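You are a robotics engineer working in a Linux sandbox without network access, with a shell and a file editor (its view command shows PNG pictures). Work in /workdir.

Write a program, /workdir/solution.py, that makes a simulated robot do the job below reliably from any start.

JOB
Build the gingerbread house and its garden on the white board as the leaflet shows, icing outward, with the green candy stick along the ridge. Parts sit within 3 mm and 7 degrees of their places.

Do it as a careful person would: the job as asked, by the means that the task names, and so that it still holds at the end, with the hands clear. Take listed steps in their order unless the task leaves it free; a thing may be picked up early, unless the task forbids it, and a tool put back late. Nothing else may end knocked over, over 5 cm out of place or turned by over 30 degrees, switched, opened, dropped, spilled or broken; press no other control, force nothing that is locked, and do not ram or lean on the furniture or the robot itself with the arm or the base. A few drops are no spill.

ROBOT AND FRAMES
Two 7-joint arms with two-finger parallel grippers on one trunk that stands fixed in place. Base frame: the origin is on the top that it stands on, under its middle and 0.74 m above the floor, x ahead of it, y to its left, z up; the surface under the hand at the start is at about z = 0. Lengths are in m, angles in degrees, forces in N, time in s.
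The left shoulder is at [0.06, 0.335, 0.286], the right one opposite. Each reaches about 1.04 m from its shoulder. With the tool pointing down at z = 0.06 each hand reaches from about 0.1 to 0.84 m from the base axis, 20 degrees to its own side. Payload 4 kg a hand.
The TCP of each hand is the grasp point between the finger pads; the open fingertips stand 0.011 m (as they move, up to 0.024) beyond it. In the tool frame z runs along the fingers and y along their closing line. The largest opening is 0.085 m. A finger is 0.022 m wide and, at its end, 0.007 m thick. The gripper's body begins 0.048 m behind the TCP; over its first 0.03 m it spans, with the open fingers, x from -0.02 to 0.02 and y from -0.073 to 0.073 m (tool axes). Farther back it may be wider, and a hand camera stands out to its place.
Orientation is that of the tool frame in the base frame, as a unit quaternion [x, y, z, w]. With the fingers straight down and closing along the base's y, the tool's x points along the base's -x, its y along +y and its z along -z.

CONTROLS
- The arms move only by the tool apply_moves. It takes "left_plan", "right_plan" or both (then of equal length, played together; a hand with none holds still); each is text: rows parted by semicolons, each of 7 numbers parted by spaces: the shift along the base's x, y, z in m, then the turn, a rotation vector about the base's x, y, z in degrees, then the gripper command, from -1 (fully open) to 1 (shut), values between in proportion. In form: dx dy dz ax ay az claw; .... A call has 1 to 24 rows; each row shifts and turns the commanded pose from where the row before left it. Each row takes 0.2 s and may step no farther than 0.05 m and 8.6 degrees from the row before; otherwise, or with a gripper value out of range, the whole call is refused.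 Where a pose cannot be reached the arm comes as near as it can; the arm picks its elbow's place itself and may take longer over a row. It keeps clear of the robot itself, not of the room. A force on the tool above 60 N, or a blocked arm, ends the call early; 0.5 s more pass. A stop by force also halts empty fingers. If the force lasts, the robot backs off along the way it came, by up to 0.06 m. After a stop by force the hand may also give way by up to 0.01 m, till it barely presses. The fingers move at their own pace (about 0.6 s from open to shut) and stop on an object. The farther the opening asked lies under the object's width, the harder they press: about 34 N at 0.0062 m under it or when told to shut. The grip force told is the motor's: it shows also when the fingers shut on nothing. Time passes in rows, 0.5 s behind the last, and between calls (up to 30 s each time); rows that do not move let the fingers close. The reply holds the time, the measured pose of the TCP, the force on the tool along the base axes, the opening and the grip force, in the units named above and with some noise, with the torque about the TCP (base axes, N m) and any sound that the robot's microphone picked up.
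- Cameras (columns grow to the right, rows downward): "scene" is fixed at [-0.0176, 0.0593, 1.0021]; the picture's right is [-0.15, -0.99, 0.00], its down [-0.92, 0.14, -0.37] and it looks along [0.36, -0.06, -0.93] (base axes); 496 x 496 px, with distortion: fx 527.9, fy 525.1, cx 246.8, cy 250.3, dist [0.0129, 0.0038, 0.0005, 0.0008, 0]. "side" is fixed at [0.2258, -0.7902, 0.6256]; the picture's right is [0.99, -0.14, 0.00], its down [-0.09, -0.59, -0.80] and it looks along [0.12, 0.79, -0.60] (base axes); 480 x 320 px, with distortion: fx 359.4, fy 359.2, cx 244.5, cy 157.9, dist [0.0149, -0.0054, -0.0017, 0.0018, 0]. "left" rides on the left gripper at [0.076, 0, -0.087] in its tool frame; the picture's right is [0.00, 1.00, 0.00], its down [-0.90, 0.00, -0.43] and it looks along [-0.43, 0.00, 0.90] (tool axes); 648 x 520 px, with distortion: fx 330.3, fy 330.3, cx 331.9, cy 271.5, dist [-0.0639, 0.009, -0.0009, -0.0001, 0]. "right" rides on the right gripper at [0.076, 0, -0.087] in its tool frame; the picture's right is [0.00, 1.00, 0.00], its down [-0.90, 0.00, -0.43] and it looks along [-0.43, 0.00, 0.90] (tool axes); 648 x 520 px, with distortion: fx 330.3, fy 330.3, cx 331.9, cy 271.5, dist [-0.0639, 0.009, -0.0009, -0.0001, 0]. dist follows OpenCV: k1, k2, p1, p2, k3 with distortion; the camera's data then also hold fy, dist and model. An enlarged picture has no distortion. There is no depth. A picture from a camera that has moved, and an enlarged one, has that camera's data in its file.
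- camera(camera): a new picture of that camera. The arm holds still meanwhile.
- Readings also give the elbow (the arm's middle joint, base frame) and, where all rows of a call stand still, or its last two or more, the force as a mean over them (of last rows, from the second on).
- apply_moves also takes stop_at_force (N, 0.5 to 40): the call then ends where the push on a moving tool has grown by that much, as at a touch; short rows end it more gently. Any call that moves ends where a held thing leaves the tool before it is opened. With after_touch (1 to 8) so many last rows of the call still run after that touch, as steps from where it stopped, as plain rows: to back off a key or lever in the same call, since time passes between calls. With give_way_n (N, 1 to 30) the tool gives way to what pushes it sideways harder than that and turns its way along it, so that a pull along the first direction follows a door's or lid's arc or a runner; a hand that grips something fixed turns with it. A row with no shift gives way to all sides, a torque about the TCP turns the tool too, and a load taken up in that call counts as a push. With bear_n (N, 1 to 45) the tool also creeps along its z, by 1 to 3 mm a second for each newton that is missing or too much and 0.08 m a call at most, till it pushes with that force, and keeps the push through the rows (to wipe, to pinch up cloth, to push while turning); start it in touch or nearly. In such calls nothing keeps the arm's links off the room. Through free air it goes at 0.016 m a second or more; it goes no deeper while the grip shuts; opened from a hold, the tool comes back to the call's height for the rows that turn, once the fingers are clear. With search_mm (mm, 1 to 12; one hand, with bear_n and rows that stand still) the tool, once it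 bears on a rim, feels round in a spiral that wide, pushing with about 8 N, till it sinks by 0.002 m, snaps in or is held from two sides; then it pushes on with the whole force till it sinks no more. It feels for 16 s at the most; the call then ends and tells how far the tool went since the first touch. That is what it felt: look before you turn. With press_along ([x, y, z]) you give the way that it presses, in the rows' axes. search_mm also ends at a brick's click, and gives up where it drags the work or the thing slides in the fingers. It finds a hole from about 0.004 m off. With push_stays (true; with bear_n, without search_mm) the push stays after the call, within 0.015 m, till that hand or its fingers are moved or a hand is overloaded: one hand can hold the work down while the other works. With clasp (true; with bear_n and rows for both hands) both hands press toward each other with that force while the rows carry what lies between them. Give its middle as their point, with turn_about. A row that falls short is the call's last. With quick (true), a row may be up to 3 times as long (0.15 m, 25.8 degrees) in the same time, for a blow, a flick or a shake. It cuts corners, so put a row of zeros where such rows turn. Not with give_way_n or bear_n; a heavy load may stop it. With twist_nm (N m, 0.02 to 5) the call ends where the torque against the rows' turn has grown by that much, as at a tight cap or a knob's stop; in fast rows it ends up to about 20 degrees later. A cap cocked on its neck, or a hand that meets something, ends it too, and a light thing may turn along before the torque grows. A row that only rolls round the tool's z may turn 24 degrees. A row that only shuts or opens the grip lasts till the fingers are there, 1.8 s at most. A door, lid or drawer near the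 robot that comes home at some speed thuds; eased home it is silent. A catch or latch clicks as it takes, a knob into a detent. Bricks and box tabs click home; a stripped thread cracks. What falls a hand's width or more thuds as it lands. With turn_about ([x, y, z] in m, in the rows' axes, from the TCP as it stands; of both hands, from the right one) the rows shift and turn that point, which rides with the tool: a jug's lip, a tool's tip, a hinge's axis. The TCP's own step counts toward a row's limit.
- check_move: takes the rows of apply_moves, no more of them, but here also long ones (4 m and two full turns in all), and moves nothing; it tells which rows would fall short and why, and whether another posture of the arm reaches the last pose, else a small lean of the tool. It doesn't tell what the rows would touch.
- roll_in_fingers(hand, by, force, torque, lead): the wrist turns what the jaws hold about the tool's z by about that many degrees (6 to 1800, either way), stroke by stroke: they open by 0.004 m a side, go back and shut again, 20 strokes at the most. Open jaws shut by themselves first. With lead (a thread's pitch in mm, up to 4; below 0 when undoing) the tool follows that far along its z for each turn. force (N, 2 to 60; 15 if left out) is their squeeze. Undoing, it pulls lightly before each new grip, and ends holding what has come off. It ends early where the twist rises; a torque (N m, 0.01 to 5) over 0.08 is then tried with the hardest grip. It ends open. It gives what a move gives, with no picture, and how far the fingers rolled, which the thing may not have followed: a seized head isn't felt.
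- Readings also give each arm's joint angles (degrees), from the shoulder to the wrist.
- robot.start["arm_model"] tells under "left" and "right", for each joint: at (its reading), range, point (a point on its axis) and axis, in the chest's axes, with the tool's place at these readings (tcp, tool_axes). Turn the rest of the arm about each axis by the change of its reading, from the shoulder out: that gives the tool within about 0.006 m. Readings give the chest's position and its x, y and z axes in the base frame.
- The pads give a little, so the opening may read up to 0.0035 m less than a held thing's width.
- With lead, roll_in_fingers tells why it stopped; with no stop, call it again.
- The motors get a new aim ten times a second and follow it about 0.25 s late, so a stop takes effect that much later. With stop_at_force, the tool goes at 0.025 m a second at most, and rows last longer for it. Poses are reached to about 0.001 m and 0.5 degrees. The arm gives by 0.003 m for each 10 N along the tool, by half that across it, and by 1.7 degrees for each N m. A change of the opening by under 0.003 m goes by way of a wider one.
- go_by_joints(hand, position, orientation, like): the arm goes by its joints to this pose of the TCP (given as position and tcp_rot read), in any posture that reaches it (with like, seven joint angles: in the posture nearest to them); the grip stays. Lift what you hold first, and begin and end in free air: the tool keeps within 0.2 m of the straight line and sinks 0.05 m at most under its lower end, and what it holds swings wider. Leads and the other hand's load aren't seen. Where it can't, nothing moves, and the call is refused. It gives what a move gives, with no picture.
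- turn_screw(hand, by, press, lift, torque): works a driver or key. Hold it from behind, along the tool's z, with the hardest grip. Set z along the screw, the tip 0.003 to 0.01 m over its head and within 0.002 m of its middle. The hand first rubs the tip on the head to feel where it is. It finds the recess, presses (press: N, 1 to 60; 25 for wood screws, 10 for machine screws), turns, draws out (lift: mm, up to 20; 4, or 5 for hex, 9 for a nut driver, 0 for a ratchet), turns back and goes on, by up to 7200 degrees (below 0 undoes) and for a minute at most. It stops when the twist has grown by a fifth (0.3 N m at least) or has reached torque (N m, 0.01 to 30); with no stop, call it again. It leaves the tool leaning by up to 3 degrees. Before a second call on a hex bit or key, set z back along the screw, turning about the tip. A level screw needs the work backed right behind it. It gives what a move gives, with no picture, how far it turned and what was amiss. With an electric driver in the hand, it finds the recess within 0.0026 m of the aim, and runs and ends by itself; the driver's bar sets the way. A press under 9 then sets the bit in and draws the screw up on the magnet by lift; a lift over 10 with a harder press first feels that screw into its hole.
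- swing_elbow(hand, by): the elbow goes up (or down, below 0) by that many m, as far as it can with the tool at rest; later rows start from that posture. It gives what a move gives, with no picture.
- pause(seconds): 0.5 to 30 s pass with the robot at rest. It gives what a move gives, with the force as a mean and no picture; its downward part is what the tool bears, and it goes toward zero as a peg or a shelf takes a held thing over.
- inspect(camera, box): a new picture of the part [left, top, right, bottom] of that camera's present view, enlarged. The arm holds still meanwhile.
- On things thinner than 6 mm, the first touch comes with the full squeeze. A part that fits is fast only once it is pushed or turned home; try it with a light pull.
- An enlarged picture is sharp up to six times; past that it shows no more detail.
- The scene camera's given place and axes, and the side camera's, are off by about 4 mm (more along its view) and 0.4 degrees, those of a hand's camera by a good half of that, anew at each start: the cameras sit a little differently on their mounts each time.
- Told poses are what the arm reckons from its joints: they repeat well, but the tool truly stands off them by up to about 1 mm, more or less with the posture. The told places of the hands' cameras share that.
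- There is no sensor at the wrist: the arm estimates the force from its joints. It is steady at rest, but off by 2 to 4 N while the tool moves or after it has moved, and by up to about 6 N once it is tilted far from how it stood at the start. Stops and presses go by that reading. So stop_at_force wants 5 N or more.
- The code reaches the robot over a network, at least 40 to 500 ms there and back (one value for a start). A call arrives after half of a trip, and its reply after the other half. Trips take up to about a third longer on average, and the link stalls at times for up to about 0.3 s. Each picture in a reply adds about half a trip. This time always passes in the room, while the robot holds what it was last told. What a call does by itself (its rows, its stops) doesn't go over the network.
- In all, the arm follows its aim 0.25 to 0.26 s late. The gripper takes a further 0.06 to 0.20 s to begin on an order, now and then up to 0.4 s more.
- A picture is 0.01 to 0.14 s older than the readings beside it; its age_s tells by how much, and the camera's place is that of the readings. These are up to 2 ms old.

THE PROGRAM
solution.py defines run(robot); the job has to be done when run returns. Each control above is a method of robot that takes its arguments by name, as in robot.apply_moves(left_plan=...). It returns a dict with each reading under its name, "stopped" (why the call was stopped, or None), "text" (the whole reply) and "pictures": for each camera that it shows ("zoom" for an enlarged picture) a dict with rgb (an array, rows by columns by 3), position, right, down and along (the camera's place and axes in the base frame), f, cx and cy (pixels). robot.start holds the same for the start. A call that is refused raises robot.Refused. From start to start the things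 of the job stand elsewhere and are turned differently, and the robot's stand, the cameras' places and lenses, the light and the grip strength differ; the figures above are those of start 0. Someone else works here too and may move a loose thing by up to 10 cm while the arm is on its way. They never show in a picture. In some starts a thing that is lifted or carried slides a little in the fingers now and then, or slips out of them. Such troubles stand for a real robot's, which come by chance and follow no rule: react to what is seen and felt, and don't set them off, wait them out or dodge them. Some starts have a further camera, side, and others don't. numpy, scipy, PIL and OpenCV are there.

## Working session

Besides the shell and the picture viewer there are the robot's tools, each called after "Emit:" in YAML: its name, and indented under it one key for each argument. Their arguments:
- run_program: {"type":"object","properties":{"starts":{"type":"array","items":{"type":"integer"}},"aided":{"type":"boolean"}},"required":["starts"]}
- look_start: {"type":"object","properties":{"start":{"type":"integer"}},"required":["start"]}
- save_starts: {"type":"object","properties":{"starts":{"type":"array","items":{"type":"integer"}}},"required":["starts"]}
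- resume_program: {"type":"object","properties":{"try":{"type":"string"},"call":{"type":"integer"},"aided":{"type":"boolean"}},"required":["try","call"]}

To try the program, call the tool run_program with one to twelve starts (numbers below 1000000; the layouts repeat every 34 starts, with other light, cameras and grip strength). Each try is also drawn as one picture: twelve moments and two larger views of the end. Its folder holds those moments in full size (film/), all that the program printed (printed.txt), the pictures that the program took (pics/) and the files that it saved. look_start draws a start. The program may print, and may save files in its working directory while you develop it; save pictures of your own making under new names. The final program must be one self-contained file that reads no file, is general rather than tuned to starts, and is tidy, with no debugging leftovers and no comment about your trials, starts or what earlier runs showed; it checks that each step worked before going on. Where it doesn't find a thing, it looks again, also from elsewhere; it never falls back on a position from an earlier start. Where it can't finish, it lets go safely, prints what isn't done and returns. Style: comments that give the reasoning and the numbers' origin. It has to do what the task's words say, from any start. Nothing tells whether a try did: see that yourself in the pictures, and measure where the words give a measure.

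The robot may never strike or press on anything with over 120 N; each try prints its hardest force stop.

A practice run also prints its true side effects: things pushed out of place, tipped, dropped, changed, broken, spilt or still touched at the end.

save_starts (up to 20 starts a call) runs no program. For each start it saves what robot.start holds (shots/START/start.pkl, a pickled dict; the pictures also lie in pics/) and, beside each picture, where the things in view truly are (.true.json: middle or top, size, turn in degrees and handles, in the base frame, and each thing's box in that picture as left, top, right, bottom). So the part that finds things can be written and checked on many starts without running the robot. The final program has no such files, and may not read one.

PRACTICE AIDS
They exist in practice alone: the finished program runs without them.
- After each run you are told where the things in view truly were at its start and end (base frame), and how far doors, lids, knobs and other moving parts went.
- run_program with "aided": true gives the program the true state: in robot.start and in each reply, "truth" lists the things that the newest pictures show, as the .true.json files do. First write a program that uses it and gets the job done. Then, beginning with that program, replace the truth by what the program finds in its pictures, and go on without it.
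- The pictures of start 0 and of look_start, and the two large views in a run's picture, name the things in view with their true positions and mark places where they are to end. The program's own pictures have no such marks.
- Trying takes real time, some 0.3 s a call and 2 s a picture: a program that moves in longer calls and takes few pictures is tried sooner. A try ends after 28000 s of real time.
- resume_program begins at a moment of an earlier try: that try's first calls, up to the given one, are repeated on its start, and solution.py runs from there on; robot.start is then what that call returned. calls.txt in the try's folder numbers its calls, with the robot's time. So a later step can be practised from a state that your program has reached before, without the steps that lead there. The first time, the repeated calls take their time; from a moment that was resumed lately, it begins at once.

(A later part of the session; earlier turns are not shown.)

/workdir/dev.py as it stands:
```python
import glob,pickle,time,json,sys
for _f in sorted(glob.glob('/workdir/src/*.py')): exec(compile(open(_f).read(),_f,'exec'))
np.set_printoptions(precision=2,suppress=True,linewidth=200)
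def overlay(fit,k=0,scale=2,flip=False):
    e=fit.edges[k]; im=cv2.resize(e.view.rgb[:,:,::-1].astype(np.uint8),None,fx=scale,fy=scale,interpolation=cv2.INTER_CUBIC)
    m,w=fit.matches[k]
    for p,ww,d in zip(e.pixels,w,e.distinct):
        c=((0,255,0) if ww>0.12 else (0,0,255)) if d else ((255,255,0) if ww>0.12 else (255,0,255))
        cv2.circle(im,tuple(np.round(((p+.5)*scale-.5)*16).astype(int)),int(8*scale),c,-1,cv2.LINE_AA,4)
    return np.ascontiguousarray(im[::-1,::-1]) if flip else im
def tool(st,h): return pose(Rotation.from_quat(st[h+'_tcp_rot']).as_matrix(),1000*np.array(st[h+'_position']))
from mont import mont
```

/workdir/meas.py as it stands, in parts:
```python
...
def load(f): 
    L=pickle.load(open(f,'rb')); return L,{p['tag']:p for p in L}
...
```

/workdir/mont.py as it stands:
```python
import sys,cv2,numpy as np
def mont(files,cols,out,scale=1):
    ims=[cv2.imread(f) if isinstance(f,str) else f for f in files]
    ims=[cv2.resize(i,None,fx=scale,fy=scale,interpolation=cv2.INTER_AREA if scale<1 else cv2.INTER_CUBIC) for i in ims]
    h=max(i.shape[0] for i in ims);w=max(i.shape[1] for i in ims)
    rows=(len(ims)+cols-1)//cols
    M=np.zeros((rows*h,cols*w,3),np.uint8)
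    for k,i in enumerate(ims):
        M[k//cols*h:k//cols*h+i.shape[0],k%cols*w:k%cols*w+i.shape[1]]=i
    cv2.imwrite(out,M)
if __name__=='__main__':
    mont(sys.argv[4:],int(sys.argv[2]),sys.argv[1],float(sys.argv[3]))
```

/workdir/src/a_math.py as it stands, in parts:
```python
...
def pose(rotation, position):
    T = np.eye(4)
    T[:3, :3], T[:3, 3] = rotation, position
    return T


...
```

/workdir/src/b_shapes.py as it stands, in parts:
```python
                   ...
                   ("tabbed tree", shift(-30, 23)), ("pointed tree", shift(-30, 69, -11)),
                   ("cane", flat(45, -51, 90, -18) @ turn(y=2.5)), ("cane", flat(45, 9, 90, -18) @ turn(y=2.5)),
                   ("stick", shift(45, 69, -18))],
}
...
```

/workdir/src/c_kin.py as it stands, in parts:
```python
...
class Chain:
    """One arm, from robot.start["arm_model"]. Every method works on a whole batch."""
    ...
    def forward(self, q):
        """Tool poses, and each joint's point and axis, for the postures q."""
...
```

View /workdir/v/m1.png

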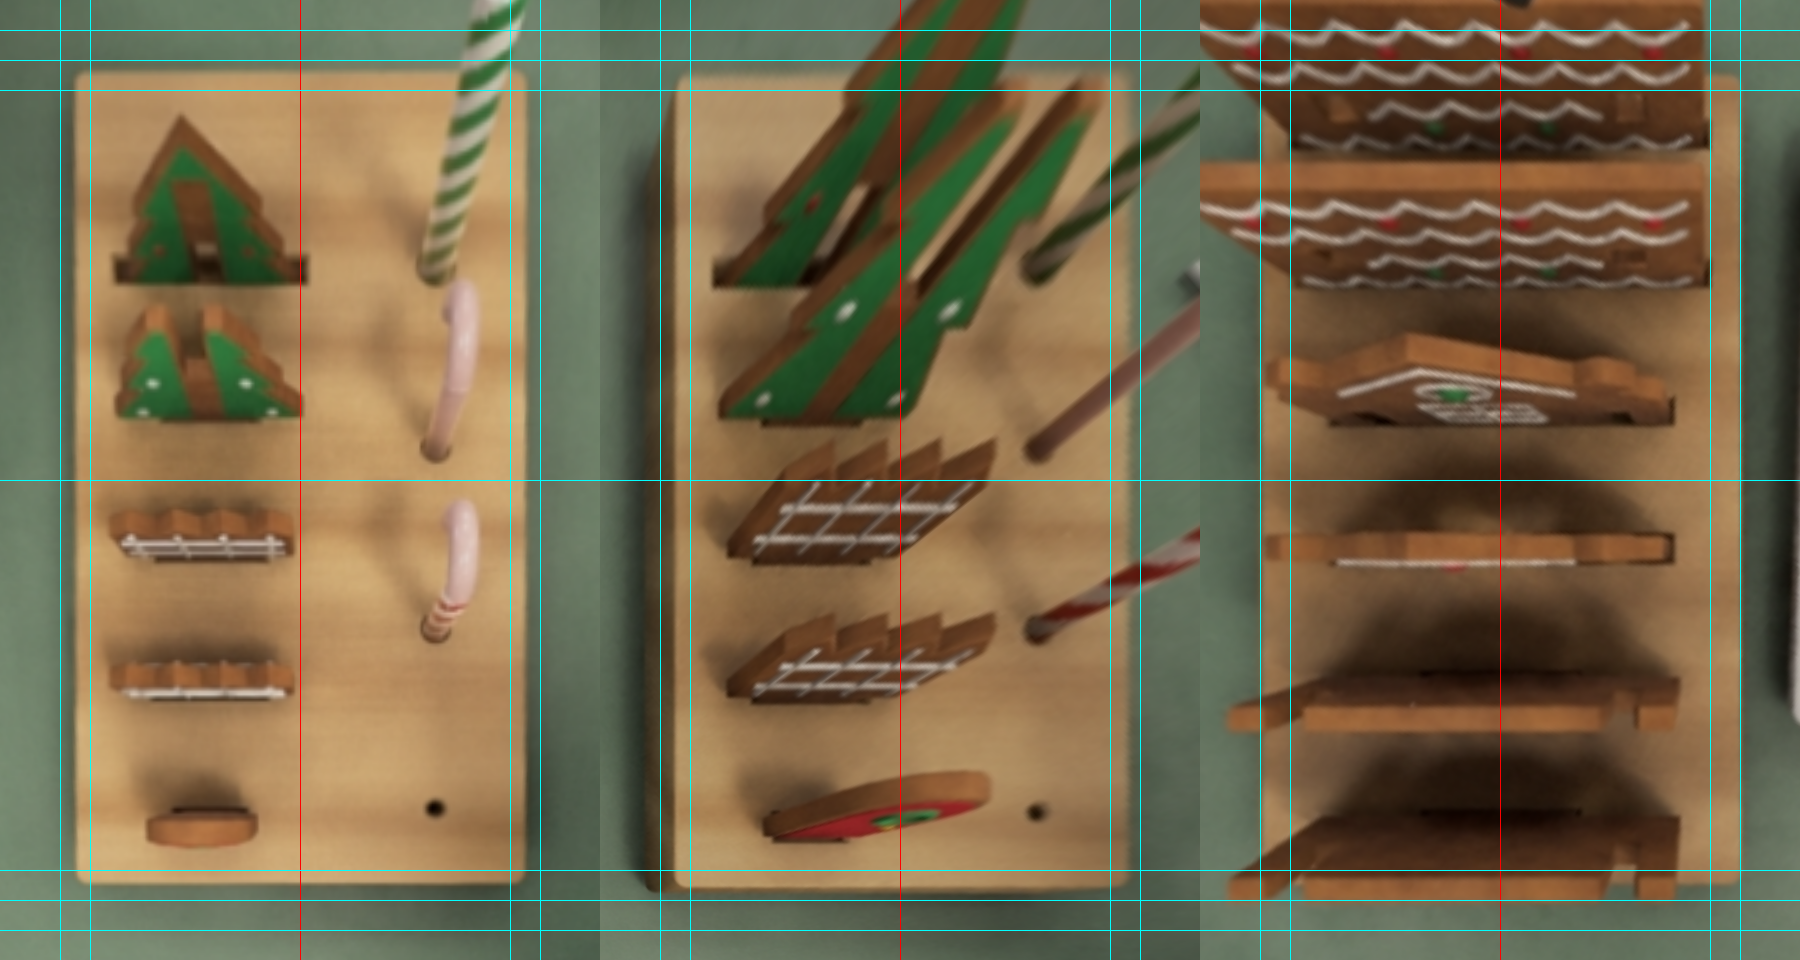

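View /workdir/v/m2.png

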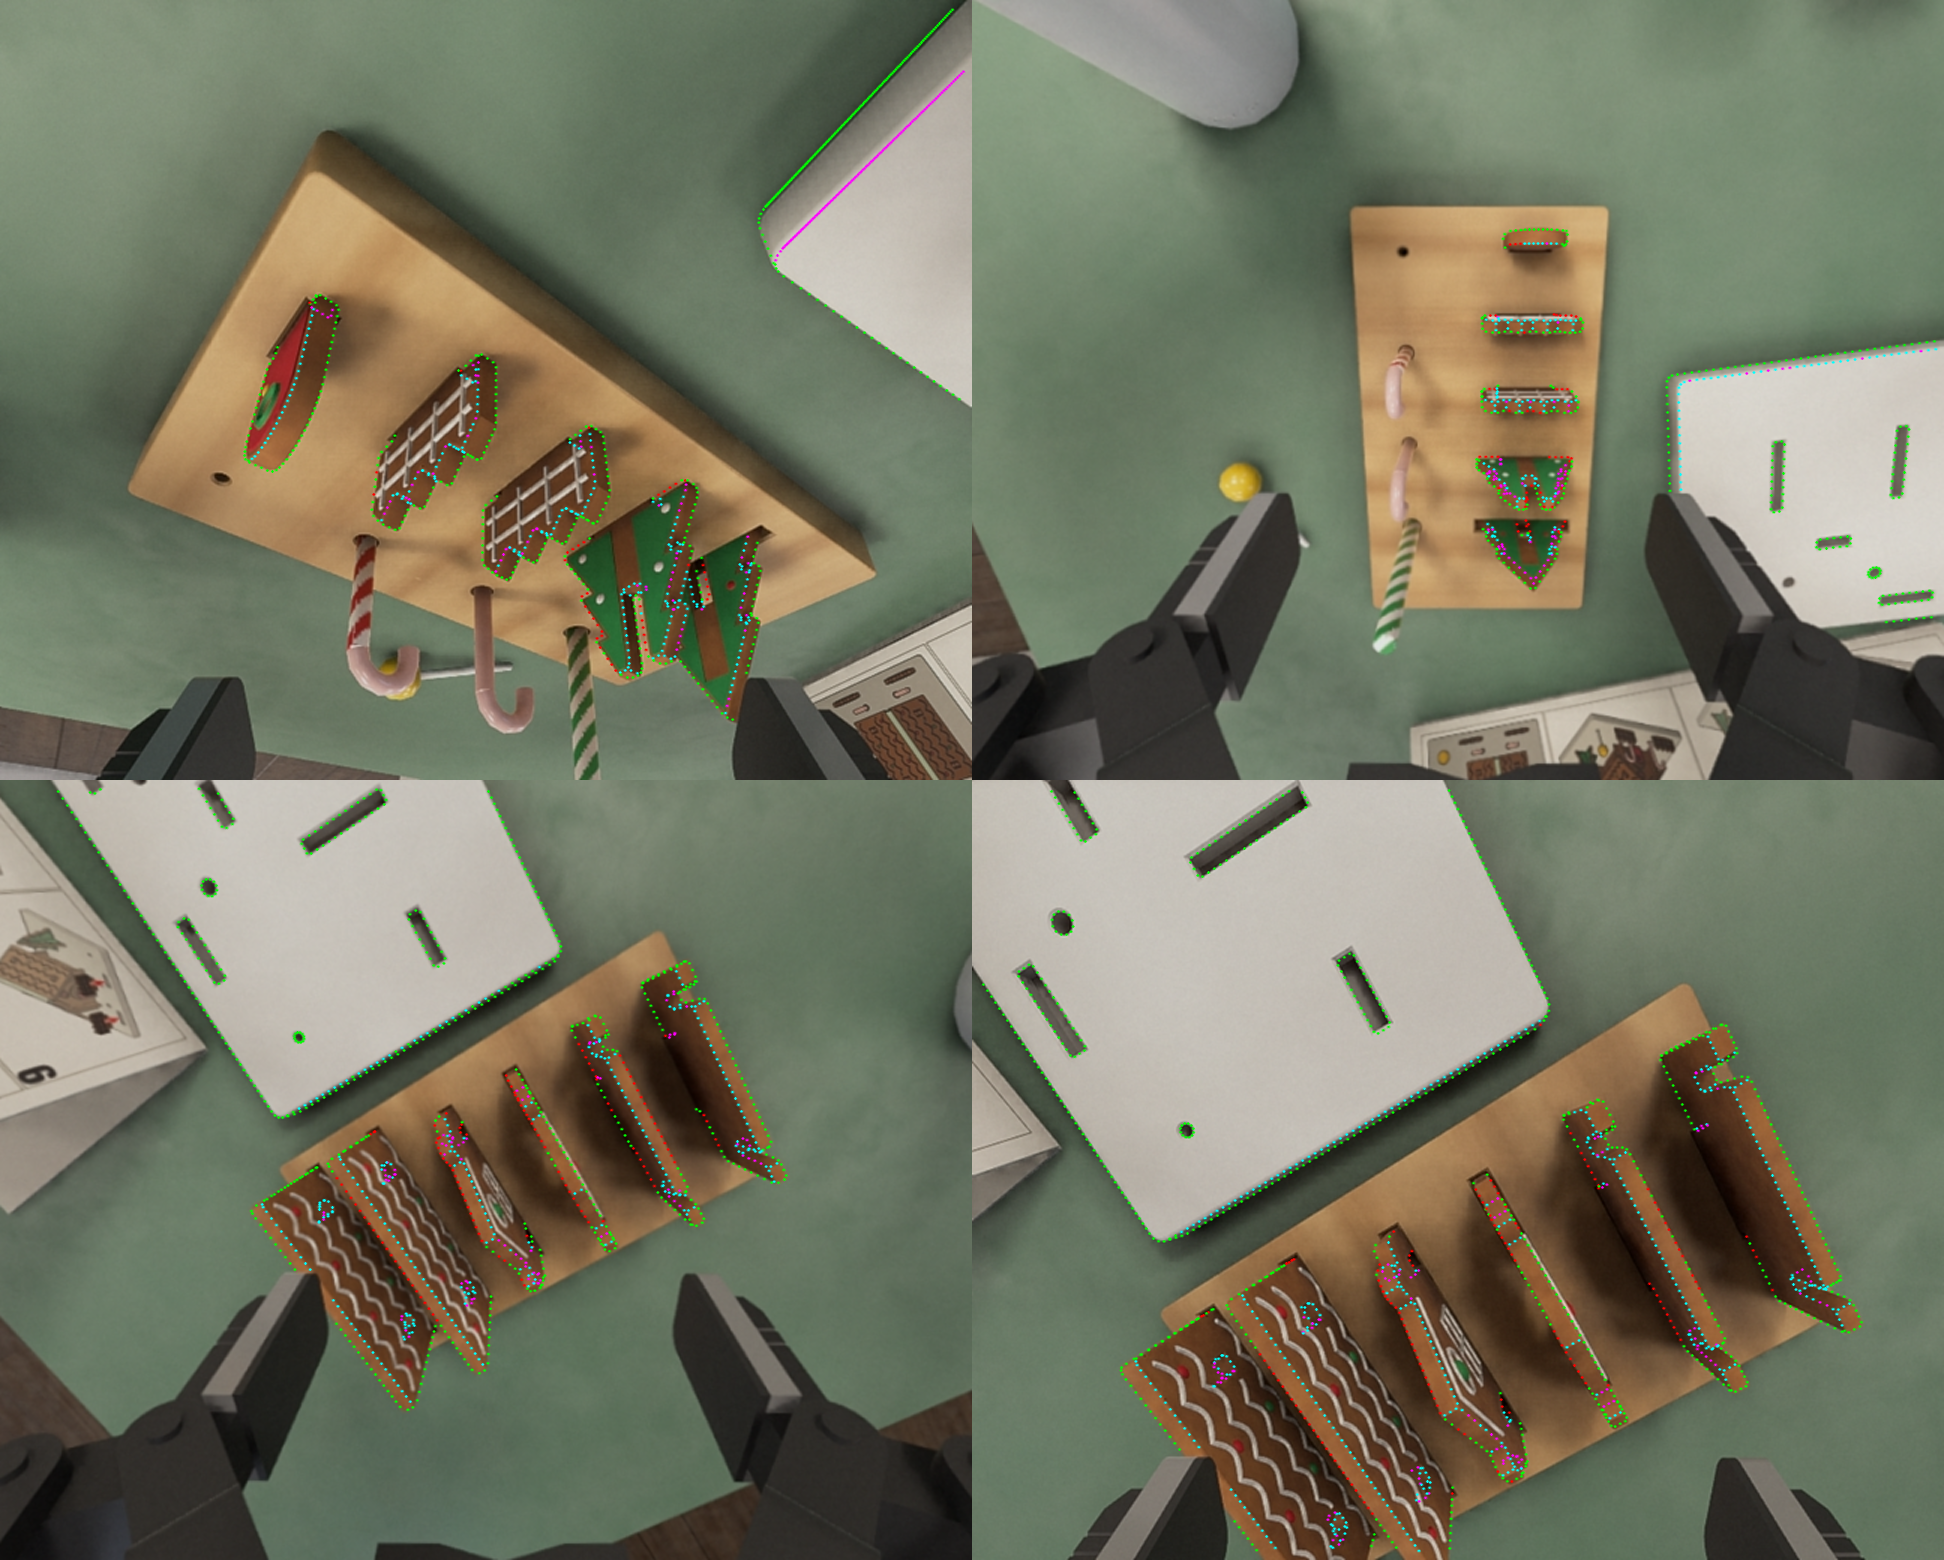

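```bash
cd /workdir && sed -i 's/flat(45, -51, 90, -18)/flat(45, -50, 90, -18)/; s/flat(45, 9, 90, -18)/flat(45, 10, 90, -18)/; s/("stick", shift(45, 69, -18))/("stick", shift(45, 70, -18))/' src/b_shapes.py && cat solution.py && python -c "
from dev import *
for s in range(0,34,3):
    S=pickle.load(open(f'shots/{s}/start.pkl','rb'))
    print(s,S['left_position'],S['right_position'],np.round(S['left_joint angles']),np.round(S['right_joint angles']),np.round(S['pictures']['scene']['position'],2),np.round(S['pictures']['scene']['along'],2),list(S['pictures']))
print(S['arm_model']['left']['range'])
mont([f'shots/{s}/pics/'+[f for f in sorted(__import__('os').listdir(f'shots/{s}/pics')) if f.endswith('scene.png')][0] for s in (1,4,7,9,13,16,18,21,24,26,29,32)],4,'v/m1.png',0.7)
"
```

```text
import sys; sys.path.insert(0,'/workdir')
from rb import *
def run(robot):
    b=Bot(robot)
    def gj(h,p,R,like=None):
        t=time.time(); c=b.last['clock']
        try:
            r=robot.go_by_joints(hand=h,position=list(p),orientation=list(Rot.from_matrix(R).as_quat()),**({'like':like} if like else {}))
        except robot.Refused as e:
            print('REFUSED',e); return
        b.last=r; b.cmd[h]=(np.array(p),R); p1,R1=b.pose(h)
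        print('gj',h,r['text'].split('clock')[0],'dt',r['clock']-c,time.time()-t,(p1-p)*1e3,r[h+'_joint angles'],like)
    gj('left',[0.2,0.6,0.3],DOWN,[-60,0,0,105,0,75,120])
    gj('right',[0.2,-0.6,0.3],DOWN,[-60,0,0,105,0,75,120])
    b.shot('scene',tag='scene'); b.shot('side',tag='side')
    b.shot('scene',[0,248,496,496],tag='scenez');
    b.shot('side',[0,0,240,320],tag='sidez'); b.shot('side',[240,0,480,320],tag='sidez2')
    gj('right',[0.2,-0.6,0.3],rz(180)@DOWN,[-60,0,0,105,0,75,-60])
    gj('right',[0.2,-0.6,0.3],DOWN,[-60,0,0,105,0,75,120])
    gj('right',[0.3,-0.2,0.25],rz(150)@DOWN,[20,0,0,105,0,75,-60])
    b.look('right',[0,0,0.2],0.38,150,45); b.shot('right',tag='pole')
    b.look('right',[0,0,0.3],0.38,150,70); b.shot('right',tag='pole2')
    b.move('right',[0.3,-0.2,0.3],rz(150)@DOWN)
    gj('right',[0.55,-0.4,0.3],rz(80)@DOWN)
    b.look('right',[0.68,0,0.12],0.5,80,50); b.shot('right',tag='leaf')
    print(robot.check_move(left_plan='-0.2 -0.55 0 0 0 0 -1'))
    gj('left',[0.2,0.2,0.3],DOWN,[0,0,0,105,180,-75,-60])
    gj('left',[0.2,0.2,0.3],DOWN,[0,0,0,105,0,75,-170])
    gj('left',[0.2,0.2,0.3],rz(-90)@DOWN,[40,0,0,105,0,75,-60])
    b.save('ex4.pkl')
0 [0.4242, 0.1773, 0.2545] [0.4085, -0.2102, 0.3469] [ -5.  19. -37.  98.  12.  67. 145.] [-34.  21. -73.  89.  20.  85. 140.] [-0.02  0.06  1.  ] [ 0.36 -0.06 -0.93] ['scene', 'right', 'left', 'side']
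3 [0.4414, 0.3175, 0.3458] [0.3726, -0.054, 0.3071] [-51.  32. -88.  87.  32.  91. 144.] [ 33.  16. -11.  88.   3.  76. 136.] [0.21 0.01 1.03] [ 0.09  0.09 -0.99] ['scene', 'right', 'left', 'side']
6 [0.42, 0.187, 0.3111] [0.4383, -0.1384, 0.3284] [  0.  13. -27.  92.   6.  76. 152.] [ -2.  20. -41.  83.  13.  82. 140.] [-0.01  0.02  0.98] [ 0.32  0.03 -0.95] ['scene', 'right', 'left', 'side']
9 [0.4882, 0.3219, 0.26] [0.3729, -0.0453, 0.2898] [-39.  32. -64.  91.  30.  76. 151.] [ 35.  17.  -9.  89.   3.  74. 135.] [0.02 0.2  1.02] [ 0.31 -0.14 -0.94] ['scene', 'right', 'left', 'side']
12 [0.5188, 0.1614, 0.2456] [0.4907, -0.2336, 0.2593] [ -4.  33. -40.  81.  22.  74. 142.] [-22.  30. -55.  89.  25.  74. 144.] [0.31 0.16 1.  ] [-0.05 -0.15 -0.99] ['scene', 'right', 'left', 'side']
15 [0.4433, 0.1216, 0.275] [0.4707, -0.2732, 0.3453] [  5.  23. -34.  88.  13.  73. 140.] [-37.  30. -76.  82.  29.  90. 144.] [0.12 0.01 1.  ] [ 0.2   0.   -0.98] ['scene', 'right', 'left', 'side']
18 [0.4537, -0.0747, 0.3412] [0.4241, -0.6214, 0.2639] [ 47.  37.   4.  48.  -2.  95. 136.] [ -29.   24.   15.   85.   -6.   72. -136.] [-0.03 -0.06  1.05] [ 0.31 -0.09 -0.95] ['scene', 'right', 'left', 'side']
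21 [0.4512, 0.0874, 0.3003] [0.4792, -0.4049, 0.3239] [ 14.  24. -26.  80.  10.  78. 139.] [  38.   29.   77.   86.  -28.   87. -141.] [0.29 0.03 1.04] [ 0.02 -0.07 -1.  ] ['scene', 'right', 'left', 'side']
24 [0.5418, -0.0399, 0.2935] [0.2089, -0.7813, 0.2628] [ 34.  45. -11.  42.   8.  93. 139.] [ -59.   25.   20.   84.   -9.   73. -100.] [ 0.02 -0.05  1.03] [ 0.18 -0.23 -0.96] ['scene', 'right', 'left', 'side']
27 [0.4315, 0.1596, 0.3491] [0.5002, -0.213, 0.2486] [  0.  16. -33.  82.   9.  84. 147.] [-17.  32. -51.  88.  25.  73. 143.] [0.15 0.04 1.01] [ 0.17 -0.02 -0.98] ['scene', 'right', 'left', 'side']
30 [0.4389, 0.1365, 0.3131] [0.4892, -0.2355, 0.2668] [  5.  19. -31.  85.  10.  78. 144.] [-26.  33. -63.  88.  30.  77. 140.] [ 0.01 -0.09  1.05] [ 0.27  0.06 -0.96] ['scene', 'right', 'left', 'side']
33 [0.4485, 0.1034, 0.2871] [0.4993, -0.2152, 0.2937] [ 10.  23. -31.  84.  12.  76. 139.] [-22.  33. -62.  82.  29.  82. 140.] [0.09 0.09 0.98] [ 0.27 -0.13 -0.96] ['scene', 'right', 'left', 'side']
[[-175.0, 175.0], [-126.0, 126.0], [-175.0, 175.0], [2.0, 145.0], [-175.0, 175.0], [-117.0, 117.0], [-175.0, 175.0]]
```

View /workdir/v/m1.png

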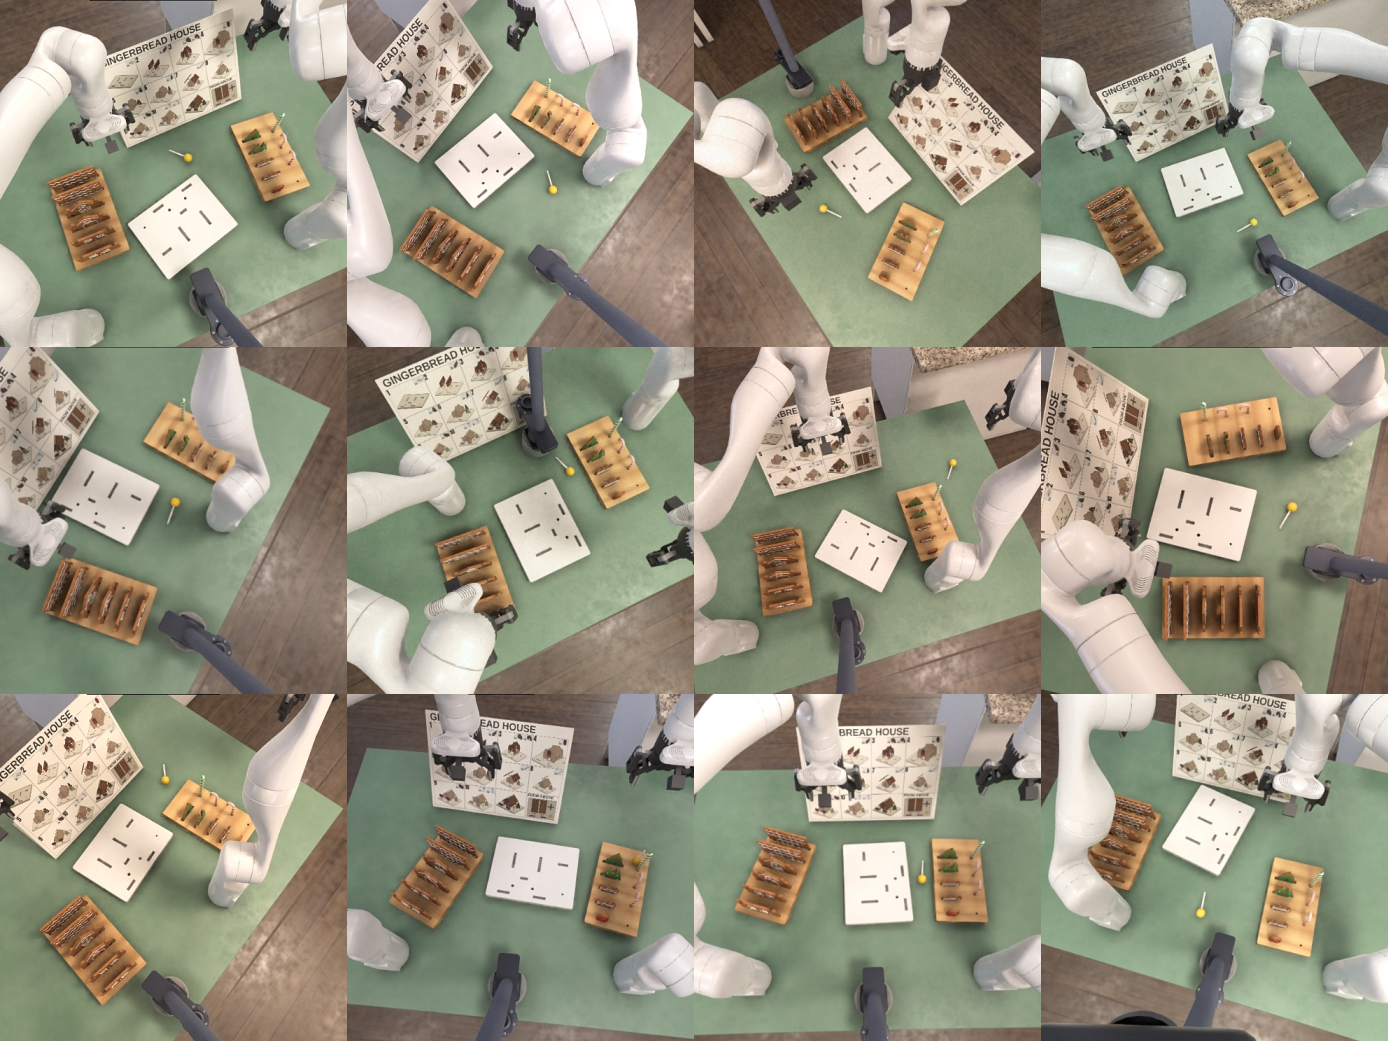

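```bash
cd /workdir && cat > solution.py <<'E'
import sys; sys.path.insert(0,'/workdir')
from dev import *
def run(robot):
    s=robot.start; t0=time.time()
    chest=pose(np.array(s['chest axes']).T,1000*np.array(s['chest position']))
    C={h:Chain(s['arm_model'][h],chest) for h in HANDS}
    r=robot.apply_moves(**{h+'_plan':';'.join(['0 0 %.4f 0 0 0 -1'%((0.38-s[h+'_position'][2])/4)]*4) for h in HANDS})
    for h,sg in zip(HANDS,(-1,1)):
        q0=np.array(r[h+'_joint angles'])
        q=np.array([sg*80,-5,0,85,0,100,np.clip(q0[6],-120,120)])
        T=C[h].forward(q)[0][0]; c=r['clock']
        try:
            r=robot.go_by_joints(hand=h,position=list(T[:3,3]/1000),orientation=list(Rotation.from_matrix(T[:3,:3]).as_quat()),like=list(map(float,q)))
            print(h,T[:3,3],q0,np.array(r[h+'_joint angles'])-q,r['clock']-c,r['stopped'])
        except robot.Refused as e: print('REFUSED',e)
    p=robot.camera(camera='scene')
    pickle.dump({'start':s,'scene':p},open('park.pkl','wb'))
    print('wall',t0%10000,time.time()%10000)
E
```

```text
(no output)
```

Emit:
run_program:
  starts: [1,4,7,13,16,24]

```text
start 1: the program ran to its end; ended at 10 s after 4 calls; force stops 0; side effects: none; picture: runs/008_start1/film.png
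truly, at the start (base frame, m): slotted house board middle [0.216, -0.02, 0.01], turned 105.0 degrees; gingerbread side wall middle [0.228, 0.229, 0.047], turned -91.0 degrees; gingerbread door gable middle [0.32, 0.228, 0.064], turned -91.0 degrees; gingerbread roof middle [0.412, 0.227, 0.056], turned -91.0 degrees; gingerbread fence middle [0.245, -0.324, 0.034], turned -93.0 degrees; candy cane middle [0.273, -0.4, 0.044], turned -3.0 degrees; gingerbread side wall middle [0.274, 0.229, 0.047], turned -91.0 degrees; gingerbread window gable middle [0.366, 0.228, 0.064], turned -91.0 degrees; gingerbread roof middle [0.458, 0.227, 0.056], turned -91.0 degrees; gingerbread fence middle [0.291, -0.326, 0.034], turned -93.0 degrees; candy cane middle [0.332, -0.404, 0.044], turned -3.0 degrees; gingerbread door piece middle [0.199, -0.321, 0.04], turned -93.0 degrees; tabbed tree half middle [0.337, -0.329, 0.048], turned -93.0 degrees; pointed tree half middle [0.383, -0.332, 0.051], turned -93.0 degrees; lollipop middle [0.427, -0.103, 0.008], turned -52.0 degrees; candy stick middle [0.38, -0.407, 0.069], turned -3.0 degrees
truly, at the end (base frame, m): slotted house board middle [0.216, -0.02, 0.01], turned 105.0 degrees; gingerbread side wall middle [0.228, 0.229, 0.047], turned -91.0 degrees; gingerbread door gable middle [0.32, 0.228, 0.064], turned -91.0 degrees; gingerbread roof middle [0.412, 0.227, 0.056], turned -91.0 degrees; gingerbread fence middle [0.245, -0.324, 0.034], turned -93.0 degrees; candy cane middle [0.273, -0.4, 0.044], turned -3.0 degrees; gingerbread side wall middle [0.274, 0.229, 0.047], turned -91.0 degrees; gingerbread window gable middle [0.366, 0.228, 0.064], turned -91.0 degrees; gingerbread roof middle [0.458, 0.227, 0.056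], turned -91.0 degrees; gingerbread fence middle [0.291, -0.326, 0.034], turned -93.0 degrees; candy cane middle [0.332, -0.404, 0.044], turned -3.0 degrees; gingerbread door piece middle [0.199, -0.321, 0.04], turned -93.0 degrees; tabbed tree half middle [0.337, -0.329, 0.048], turned -93.0 degrees; pointed tree half middle [0.383, -0.332, 0.051], turned -93.0 degrees; lollipop middle [0.427, -0.103, 0.008], turned -52.0 degrees; candy stick middle [0.38, -0.407, 0.069], turned -3.0 degrees
left [108.62 598.55 450.19] [ 13.   22.8 -30.4  67.5  11.2  92.3 139. ] [ 7.1 -0.3  6.5  0.2  0.5  0.  -0.7] 4.9 None
right [106.17 -61.05 450.18] [  22.3   28.2   55.3   65.5  -23.1   96.9 -153.4] [-2.4  0.1 -2.3 -0.3  0.   0.2 -0.1] 3.5 None
wall 8695.861570835114 8708.731286764145

start 4: the program ran to its end; ended at 12 s after 4 calls; force stops 0; side effects: none; picture: runs/008_start4/film.png
truly, at the start (base frame, m): slotted house board middle [0.37, -0.134, 0.01], turned -100.0 degrees; gingerbread side wall middle [0.146, 0.135, 0.047], turned -83.0 degrees; gingerbread door gable middle [0.237, 0.146, 0.064], turned -83.0 degrees; gingerbread roof middle [0.328, 0.158, 0.056], turned -83.0 degrees; gingerbread fence middle [0.2, -0.369, 0.034], turned -85.0 degrees; candy cane middle [0.238, -0.441, 0.044], turned 6.0 degrees; gingerbread side wall middle [0.191, 0.141, 0.047], turned -83.0 degrees; gingerbread window gable middle [0.283, 0.152, 0.064], turned -83.0 degrees; gingerbread roof middle [0.374, 0.163, 0.056], turned -83.0 degrees; gingerbread fence middle [0.245, -0.364, 0.034], turned -85.0 degrees; candy cane middle [0.298, -0.435, 0.044], turned 5.0 degrees; gingerbread door piece middle [0.154, -0.373, 0.04], turned -85.0 degrees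; tabbed tree half middle [0.291, -0.36, 0.048], turned -85.0 degrees; pointed tree half middle [0.337, -0.356, 0.051], turned -85.0 degrees; lollipop middle [0.157, -0.208, 0.008], turned -130.0 degrees; candy stick middle [0.345, -0.43, 0.069], turned 5.0 degrees
truly, at the end (base frame, m): slotted house board middle [0.37, -0.134, 0.01], turned -100.0 degrees; gingerbread side wall middle [0.146, 0.135, 0.047], turned -83.0 degrees; gingerbread door gable middle [0.237, 0.146, 0.064], turned -83.0 degrees; gingerbread roof middle [0.328, 0.158, 0.056], turned -83.0 degrees; gingerbread fence middle [0.2, -0.369, 0.034], turned -85.0 degrees; candy cane middle [0.238, -0.441, 0.044], turned 6.0 degrees; gingerbread side wall middle [0.191, 0.141, 0.047], turned -83.0 degrees; gingerbread window gable middle [0.283, 0.152, 0.064], turned -83.0 degrees; gingerbread roof middle [0.374, 0.163, 0.056], turned -83.0 degrees; gingerbread fence middle [0.245, -0.364, 0.034], turned -85.0 degrees; candy cane middle [0.298, -0.435, 0.044], turned 5.0 degrees; gingerbread door piece middle [0.154, -0.373, 0.04], turned -85.0 degrees; tabbed tree half middle [0.291, -0.36, 0.048], turned -85.0 degrees; pointed tree half middle [0.337, -0.356, 0.051], turned -85.0 degrees; lollipop middle [0.157, -0.208, 0.008], turned -130.0 degrees; candy stick middle [0.345, -0.43, 0.069], turned 5.0 degrees
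left [108.88 598.52 450.2 ] [ 38.2  53.1   0.1   8.2  -0.2 118.6 141.9] [ 6.3 -0.1  5.7  0.2  0.3  0.  -0.7] 6.0 None
right [106.26 -60.95 450.14] [  30.1   17.5   65.9   81.6  -15.9   91.  -145.4] [-2.2  0.2 -2.  -0.3 -0.1  0.2  0.1] 3.9000000000000004 None
wall 8722.88894200325 8735.808143138885

start 7: the program ran to its end; ended at 12 s after 4 calls; force stops 0; side effects: none; picture: runs/008_start7/film.png
truly, at the start (base frame, m): slotted house board middle [0.438, -0.01, 0.01], turned 0.0 degrees; gingerbread side wall middle [0.176, -0.124, 0.047], turned -5.0 degrees; gingerbread door gable middle [0.184, -0.032, 0.064], turned -5.0 degrees; gingerbread roof middle [0.192, 0.06, 0.056], turned -5.0 degrees; gingerbread fence middle [0.741, -0.153, 0.034], turned 26.0 degrees; candy cane middle [0.795, -0.093, 0.044], turned 116.0 degrees; gingerbread side wall middle [0.18, -0.078, 0.047], turned -5.0 degrees; gingerbread window gable middle [0.188, 0.014, 0.064], turned -5.0 degrees; gingerbread roof middle [0.196, 0.105, 0.056], turned -5.0 degrees; gingerbread fence middle [0.721, -0.112, 0.034], turned 26.0 degrees; candy cane middle [0.769, -0.039, 0.044], turned 116.0 degrees; gingerbread door piece middle [0.761, -0.195, 0.04], turned 26.0 degrees; tabbed tree half middle [0.701, -0.07, 0.048], turned 26.0 degrees; pointed tree half middle [0.682, -0.029, 0.051], turned 26.0 degrees; lollipop middle [0.488, -0.202, 0.008], turned -64.0 degrees; candy stick middle [0.749, 0.004, 0.069], turned 116.0 degrees
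truly, at the end (base frame, m): slotted house board middle [0.438, -0.01, 0.01], turned 0.0 degrees; gingerbread side wall middle [0.176, -0.124, 0.047], turned -5.0 degrees; gingerbread door gable middle [0.184, -0.032, 0.064], turned -5.0 degrees; gingerbread roof middle [0.192, 0.06, 0.056], turned -5.0 degrees; gingerbread fence middle [0.741, -0.153, 0.034], turned 26.0 degrees; candy cane middle [0.795, -0.093, 0.044], turned 116.0 degrees; gingerbread side wall middle [0.18, -0.078, 0.047], turned -5.0 degrees; gingerbread window gable middle [0.188, 0.014, 0.064], turned -5.0 degrees; gingerbread roof middle [0.196, 0.105, 0.056], turned -5.0 degrees; gingerbread fence middle [0.721, -0.112, 0.034], turned 26.0 degrees; candy cane middle [0.769, -0.039, 0.044], turned 116.0 degrees; gingerbread door piece middle [0.761, -0.195, 0.04], turned 26.0 degrees; tabbed tree half middle [0.701, -0.07, 0.048], turned 26.0 degrees; pointed tree half middle [0.682, -0.029, 0.051], turned 26.0 degrees; lollipop middle [0.488, -0.202, 0.008], turned -64.0 degrees; candy stick middle [0.749, 0.004, 0.069], turned 116.0 degrees
left [109.03 598.49 450.29] [  5.2  17.2 -30.5  75.    8.6  90.  145.5] [ 6.  -0.2  5.3  0.1  0.3  0.1 -0.4] 4.4 None
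right [106.16 -61.07 450.21] [-34.2  31.9 -78.8  74.5  31.5  97.3 141.8] [-6.9  0.1 -6.  -0.2 -0.5  0.   0.7] 5.7 None
wall 8724.191112279892 8737.514434814453

start 13: the program ran to its end; ended at 13 s after 4 calls; force stops 0; side effects: none; picture: runs/008_start13/film.png
truly, at the start (base frame, m): slotted house board middle [0.388, -0.218, 0.01], turned -178.0 degrees; gingerbread side wall middle [0.13, 0.021, 0.047], turned -80.0 degrees; gingerbread door gable middle [0.221, 0.037, 0.064], turned -80.0 degrees; gingerbread roof middle [0.311, 0.053, 0.056], turned -80.0 degrees; gingerbread fence middle [0.166, -0.456, 0.034], turned -92.0 degrees; candy cane middle [0.195, -0.532, 0.044], turned -2.0 degrees; gingerbread side wall middle [0.175, 0.029, 0.047], turned -80.0 degrees; gingerbread window gable middle [0.266, 0.045, 0.064], turned -80.0 degrees; gingerbread roof middle [0.357, 0.061, 0.056], turned -80.0 degrees; gingerbread fence middle [0.212, -0.457, 0.034], turned -92.0 degrees; candy cane middle [0.255, -0.534, 0.044], turned -2.0 degrees; gingerbread door piece middle [0.12, -0.455, 0.04], turned -92.0 degrees; tabbed tree half middle [0.258, -0.459, 0.048], turned -92.0 degrees; pointed tree half middle [0.304, -0.46, 0.051], turned -92.0 degrees; lollipop middle [0.194, -0.273, 0.008], turned 11.0 degrees; candy stick middle [0.303, -0.535, 0.069], turned -2.0 degrees
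truly, at the end (base frame, m): slotted house board middle [0.388, -0.218, 0.01], turned -178.0 degrees; gingerbread side wall middle [0.13, 0.021, 0.047], turned -80.0 degrees; gingerbread door gable middle [0.221, 0.037, 0.064], turned -80.0 degrees; gingerbread roof middle [0.311, 0.053, 0.056], turned -80.0 degrees; gingerbread fence middle [0.166, -0.456, 0.034], turned -92.0 degrees; candy cane middle [0.195, -0.532, 0.044], turned -2.0 degrees; gingerbread side wall middle [0.175, 0.029, 0.047], turned -80.0 degrees; gingerbread window gable middle [0.266, 0.045, 0.064], turned -80.0 degrees; gingerbread roof middle [0.357, 0.061, 0.056], turned -80.0 degrees; gingerbread fence middle [0.212, -0.457, 0.034], turned -92.0 degrees; candy cane middle [0.255, -0.534, 0.044], turned -2.0 degrees; gingerbread door piece middle [0.12, -0.455, 0.04], turned -92.0 degrees; tabbed tree half middle [0.258, -0.459, 0.048], turned -92.0 degrees; pointed tree half middle [0.304, -0.46, 0.051], turned -92.0 degrees; lollipop middle [0.194, -0.273, 0.008], turned 11.0 degrees; candy stick middle [0.303, -0.535, 0.069], turned -2.0 degrees
left [108.41 598.15 450.2 ] [ 46.8  24.2  -4.8  62.2   2.   93.5 128.9] [ 5.1 -0.2  4.5  0.2  0.4  0.1 -0.6] 6.300000000000001 None
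right [105.96 -61.35 450.15] [ -17.2   25.6   28.    62.1  -11.7   94.7 -138.1] [-4.5 -0.1 -3.8  0.  -0.5 -0.1  0.6] 4.999999999999999 None
wall 8694.652949810028 8711.537815570831

start 16: the program ran to its end; ended at 12 s after 4 calls; force stops 0; side effects: none; picture: runs/008_start16/film.png
truly, at the start (base frame, m): slotted house board middle [0.263, -0.116, 0.01], turned 180.0 degrees; gingerbread side wall middle [0.422, -0.367, 0.047], turned 84.0 degrees; gingerbread door gable middle [0.33, -0.357, 0.064], turned 84.0 degrees; gingerbread roof middle [0.239, -0.347, 0.056], turned 84.0 degrees; gingerbread fence middle [0.226, 0.136, 0.034], turned 90.0 degrees; candy cane middle [0.195, 0.21, 0.044], turned -180.0 degrees; gingerbread side wall middle [0.376, -0.362, 0.047], turned 84.0 degrees; gingerbread window gable middle [0.284, -0.352, 0.064], turned 84.0 degrees; gingerbread roof middle [0.193, -0.342, 0.056], turned 84.0 degrees; gingerbread fence middle [0.18, 0.135, 0.034], turned 90.0 degrees; candy cane middle [0.135, 0.21, 0.044], turned -180.0 degrees; gingerbread door piece middle [0.272, 0.136, 0.04], turned 90.0 degrees; tabbed tree half middle [0.134, 0.135, 0.048], turned 90.0 degrees; pointed tree half middle [0.088, 0.135, 0.051], turned 90.0 degrees; lollipop middle [0.109, 0.04, 0.009], turned 105.0 degrees; candy stick middle [0.087, 0.21, 0.069], turned -180.0 degrees
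truly, at the end (base frame, m): slotted house board middle [0.263, -0.116, 0.01], turned 180.0 degrees; gingerbread side wall middle [0.422, -0.367, 0.047], turned 84.0 degrees; gingerbread door gable middle [0.33, -0.357, 0.064], turned 84.0 degrees; gingerbread roof middle [0.239, -0.347, 0.056], turned 84.0 degrees; gingerbread fence middle [0.226, 0.136, 0.034], turned 90.0 degrees; candy cane middle [0.195, 0.21, 0.044], turned -180.0 degrees; gingerbread side wall middle [0.376, -0.362, 0.047], turned 84.0 degrees; gingerbread window gable middle [0.284, -0.352, 0.064], turned 84.0 degrees; gingerbread roof middle [0.193, -0.342, 0.056], turned 84.0 degrees; gingerbread fence middle [0.18, 0.135, 0.034], turned 90.0 degrees; candy cane middle [0.135, 0.21, 0.044], turned -180.0 degrees; gingerbread door piece middle [0.272, 0.136, 0.04], turned 90.0 degrees; tabbed tree half middle [0.134, 0.135, 0.048], turned 90.0 degrees; pointed tree half middle [0.088, 0.135, 0.051], turned 90.0 degrees; lollipop middle [0.109, 0.04, 0.009], turned 105.0 degrees; candy stick middle [0.087, 0.21, 0.069], turned -180.0 degrees
left [108.76 598.76 450.12] [ 15.2  22.9 -27.8  67.1  10.4  92.3 139.5] [ 4.8  0.   4.3  0.1  0.3  0.1 -0.3] 5.1 None
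right [105.92 -60.71 450.15] [116.9 -36.8  73.9  88.3  35.9 100.8 141.1] [ 0.2  0.   0.1  0.1  0.1 -0.1 -0.3] 4.3999999999999995 None
wall 8695.63150525093 8709.915454149246

start 24: the program ran to its end; ended at 9 s after 4 calls; force stops 0; side effects: none; picture: runs/008_start24/film.png
truly, at the start (base frame, m): slotted house board middle [0.376, -0.239, 0.01], turned -84.0 degrees; gingerbread side wall middle [0.134, 0.051, 0.047], turned -98.0 degrees; gingerbread door gable middle [0.225, 0.038, 0.064], turned -98.0 degrees; gingerbread roof middle [0.316, 0.025, 0.056], turned -98.0 degrees; gingerbread fence middle [0.162, -0.47, 0.034], turned -86.0 degrees; candy cane middle [0.198, -0.543, 0.044], turned 4.0 degrees; gingerbread side wall middle [0.179, 0.045, 0.047], turned -98.0 degrees; gingerbread window gable middle [0.27, 0.031, 0.064], turned -98.0 degrees; gingerbread roof middle [0.361, 0.018, 0.056], turned -98.0 degrees; gingerbread fence middle [0.207, -0.467, 0.034], turned -86.0 degrees; candy cane middle [0.258, -0.538, 0.044], turned 4.0 degrees; gingerbread door piece middle [0.116, -0.474, 0.04], turned -86.0 degrees; tabbed tree half middle [0.253, -0.463, 0.048], turned -86.0 degrees; pointed tree half middle [0.299, -0.46, 0.051], turned -86.0 degrees; lollipop middle [0.452, -0.533, 0.008], turned -138.0 degrees; candy stick middle [0.306, -0.535, 0.069], turned 4.0 degrees
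truly, at the end (base frame, m): slotted house board middle [0.376, -0.239, 0.01], turned -84.0 degrees; gingerbread side wall middle [0.134, 0.051, 0.047], turned -98.0 degrees; gingerbread door gable middle [0.225, 0.038, 0.064], turned -98.0 degrees; gingerbread roof middle [0.316, 0.025, 0.056], turned -98.0 degrees; gingerbread fence middle [0.162, -0.47, 0.034], turned -86.0 degrees; candy cane middle [0.198, -0.543, 0.044], turned 4.0 degrees; gingerbread side wall middle [0.179, 0.045, 0.047], turned -98.0 degrees; gingerbread window gable middle [0.27, 0.031, 0.064], turned -98.0 degrees; gingerbread roof middle [0.361, 0.018, 0.056], turned -98.0 degrees; gingerbread fence middle [0.207, -0.467, 0.034], turned -86.0 degrees; candy cane middle [0.258, -0.538, 0.044], turned 4.0 degrees; gingerbread door piece middle [0.116, -0.474, 0.04], turned -86.0 degrees; tabbed tree half middle [0.253, -0.463, 0.048], turned -86.0 degrees; pointed tree half middle [0.299, -0.46, 0.051], turned -86.0 degrees; lollipop middle [0.452, -0.533, 0.008], turned -138.0 degrees; candy stick middle [0.306, -0.535, 0.069], turned 4.0 degrees
REFUSED it found no way there; nothing moved
right [106.13 -60.98 449.97] [ -59.    22.7   21.5   65.5   -8.1   93.1 -101.5] [-5.1  0.  -4.5 -0.1 -0.3 -0.1  0.4] 7.199999999999999 None
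wall 8696.155787706375 8707.416064500809
```

```bash
cd /workdir && ls runs/008_start1 runs/008_start1/pics runs/008_start1/film; cat runs/008_start1/calls.txt | cut -c1-250; cat runs/008_start1/printed.txt; python -c "
from dev import *
ims=[]
for s in (1,4,7,13,16,24):
    d=pickle.load(open(f'runs/008_start{s}/park.pkl','rb')); ims.append(np.ascontiguousarray(d['scene']['pictures']['scene']['rgb'][:,:,::-1]))
mont(ims,3,'v/m1.png',0.7)"
```

```text
runs/008_start1:
calls.txt
film
film.png
park.pkl
pics
printed.txt
solution.py

runs/008_start1/film:
00_0s.png
01_0s.png
02_6s.png
03_6s.png
04_6s.png
05_6s.png
06_10s.png
07_10s.png
08_10s.png
09_10s.png
10_10s.png
11_10s.png

runs/008_start1/pics:
000_left.json
000_left.png
000_right.json
000_right.png
000_scene.json
000_scene.png
000_side.json
000_side.png
005_scene.json
005_scene.png
1 1.5 s apply_moves
2 6.4 s go_by_joints
3 9.9 s go_by_joints
4 10.2 s camera
left [108.62 598.55 450.19] [ 13.   22.8 -30.4  67.5  11.2  92.3 139. ] [ 7.1 -0.3  6.5  0.2  0.5  0.  -0.7] 4.9 None
right [106.17 -61.05 450.18] [  22.3   28.2   55.3   65.5  -23.1   96.9 -153.4] [-2.4  0.1 -2.3 -0.3  0.   0.2 -0.1] 3.5 None
wall 8695.861570835114 8708.731286764145
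```

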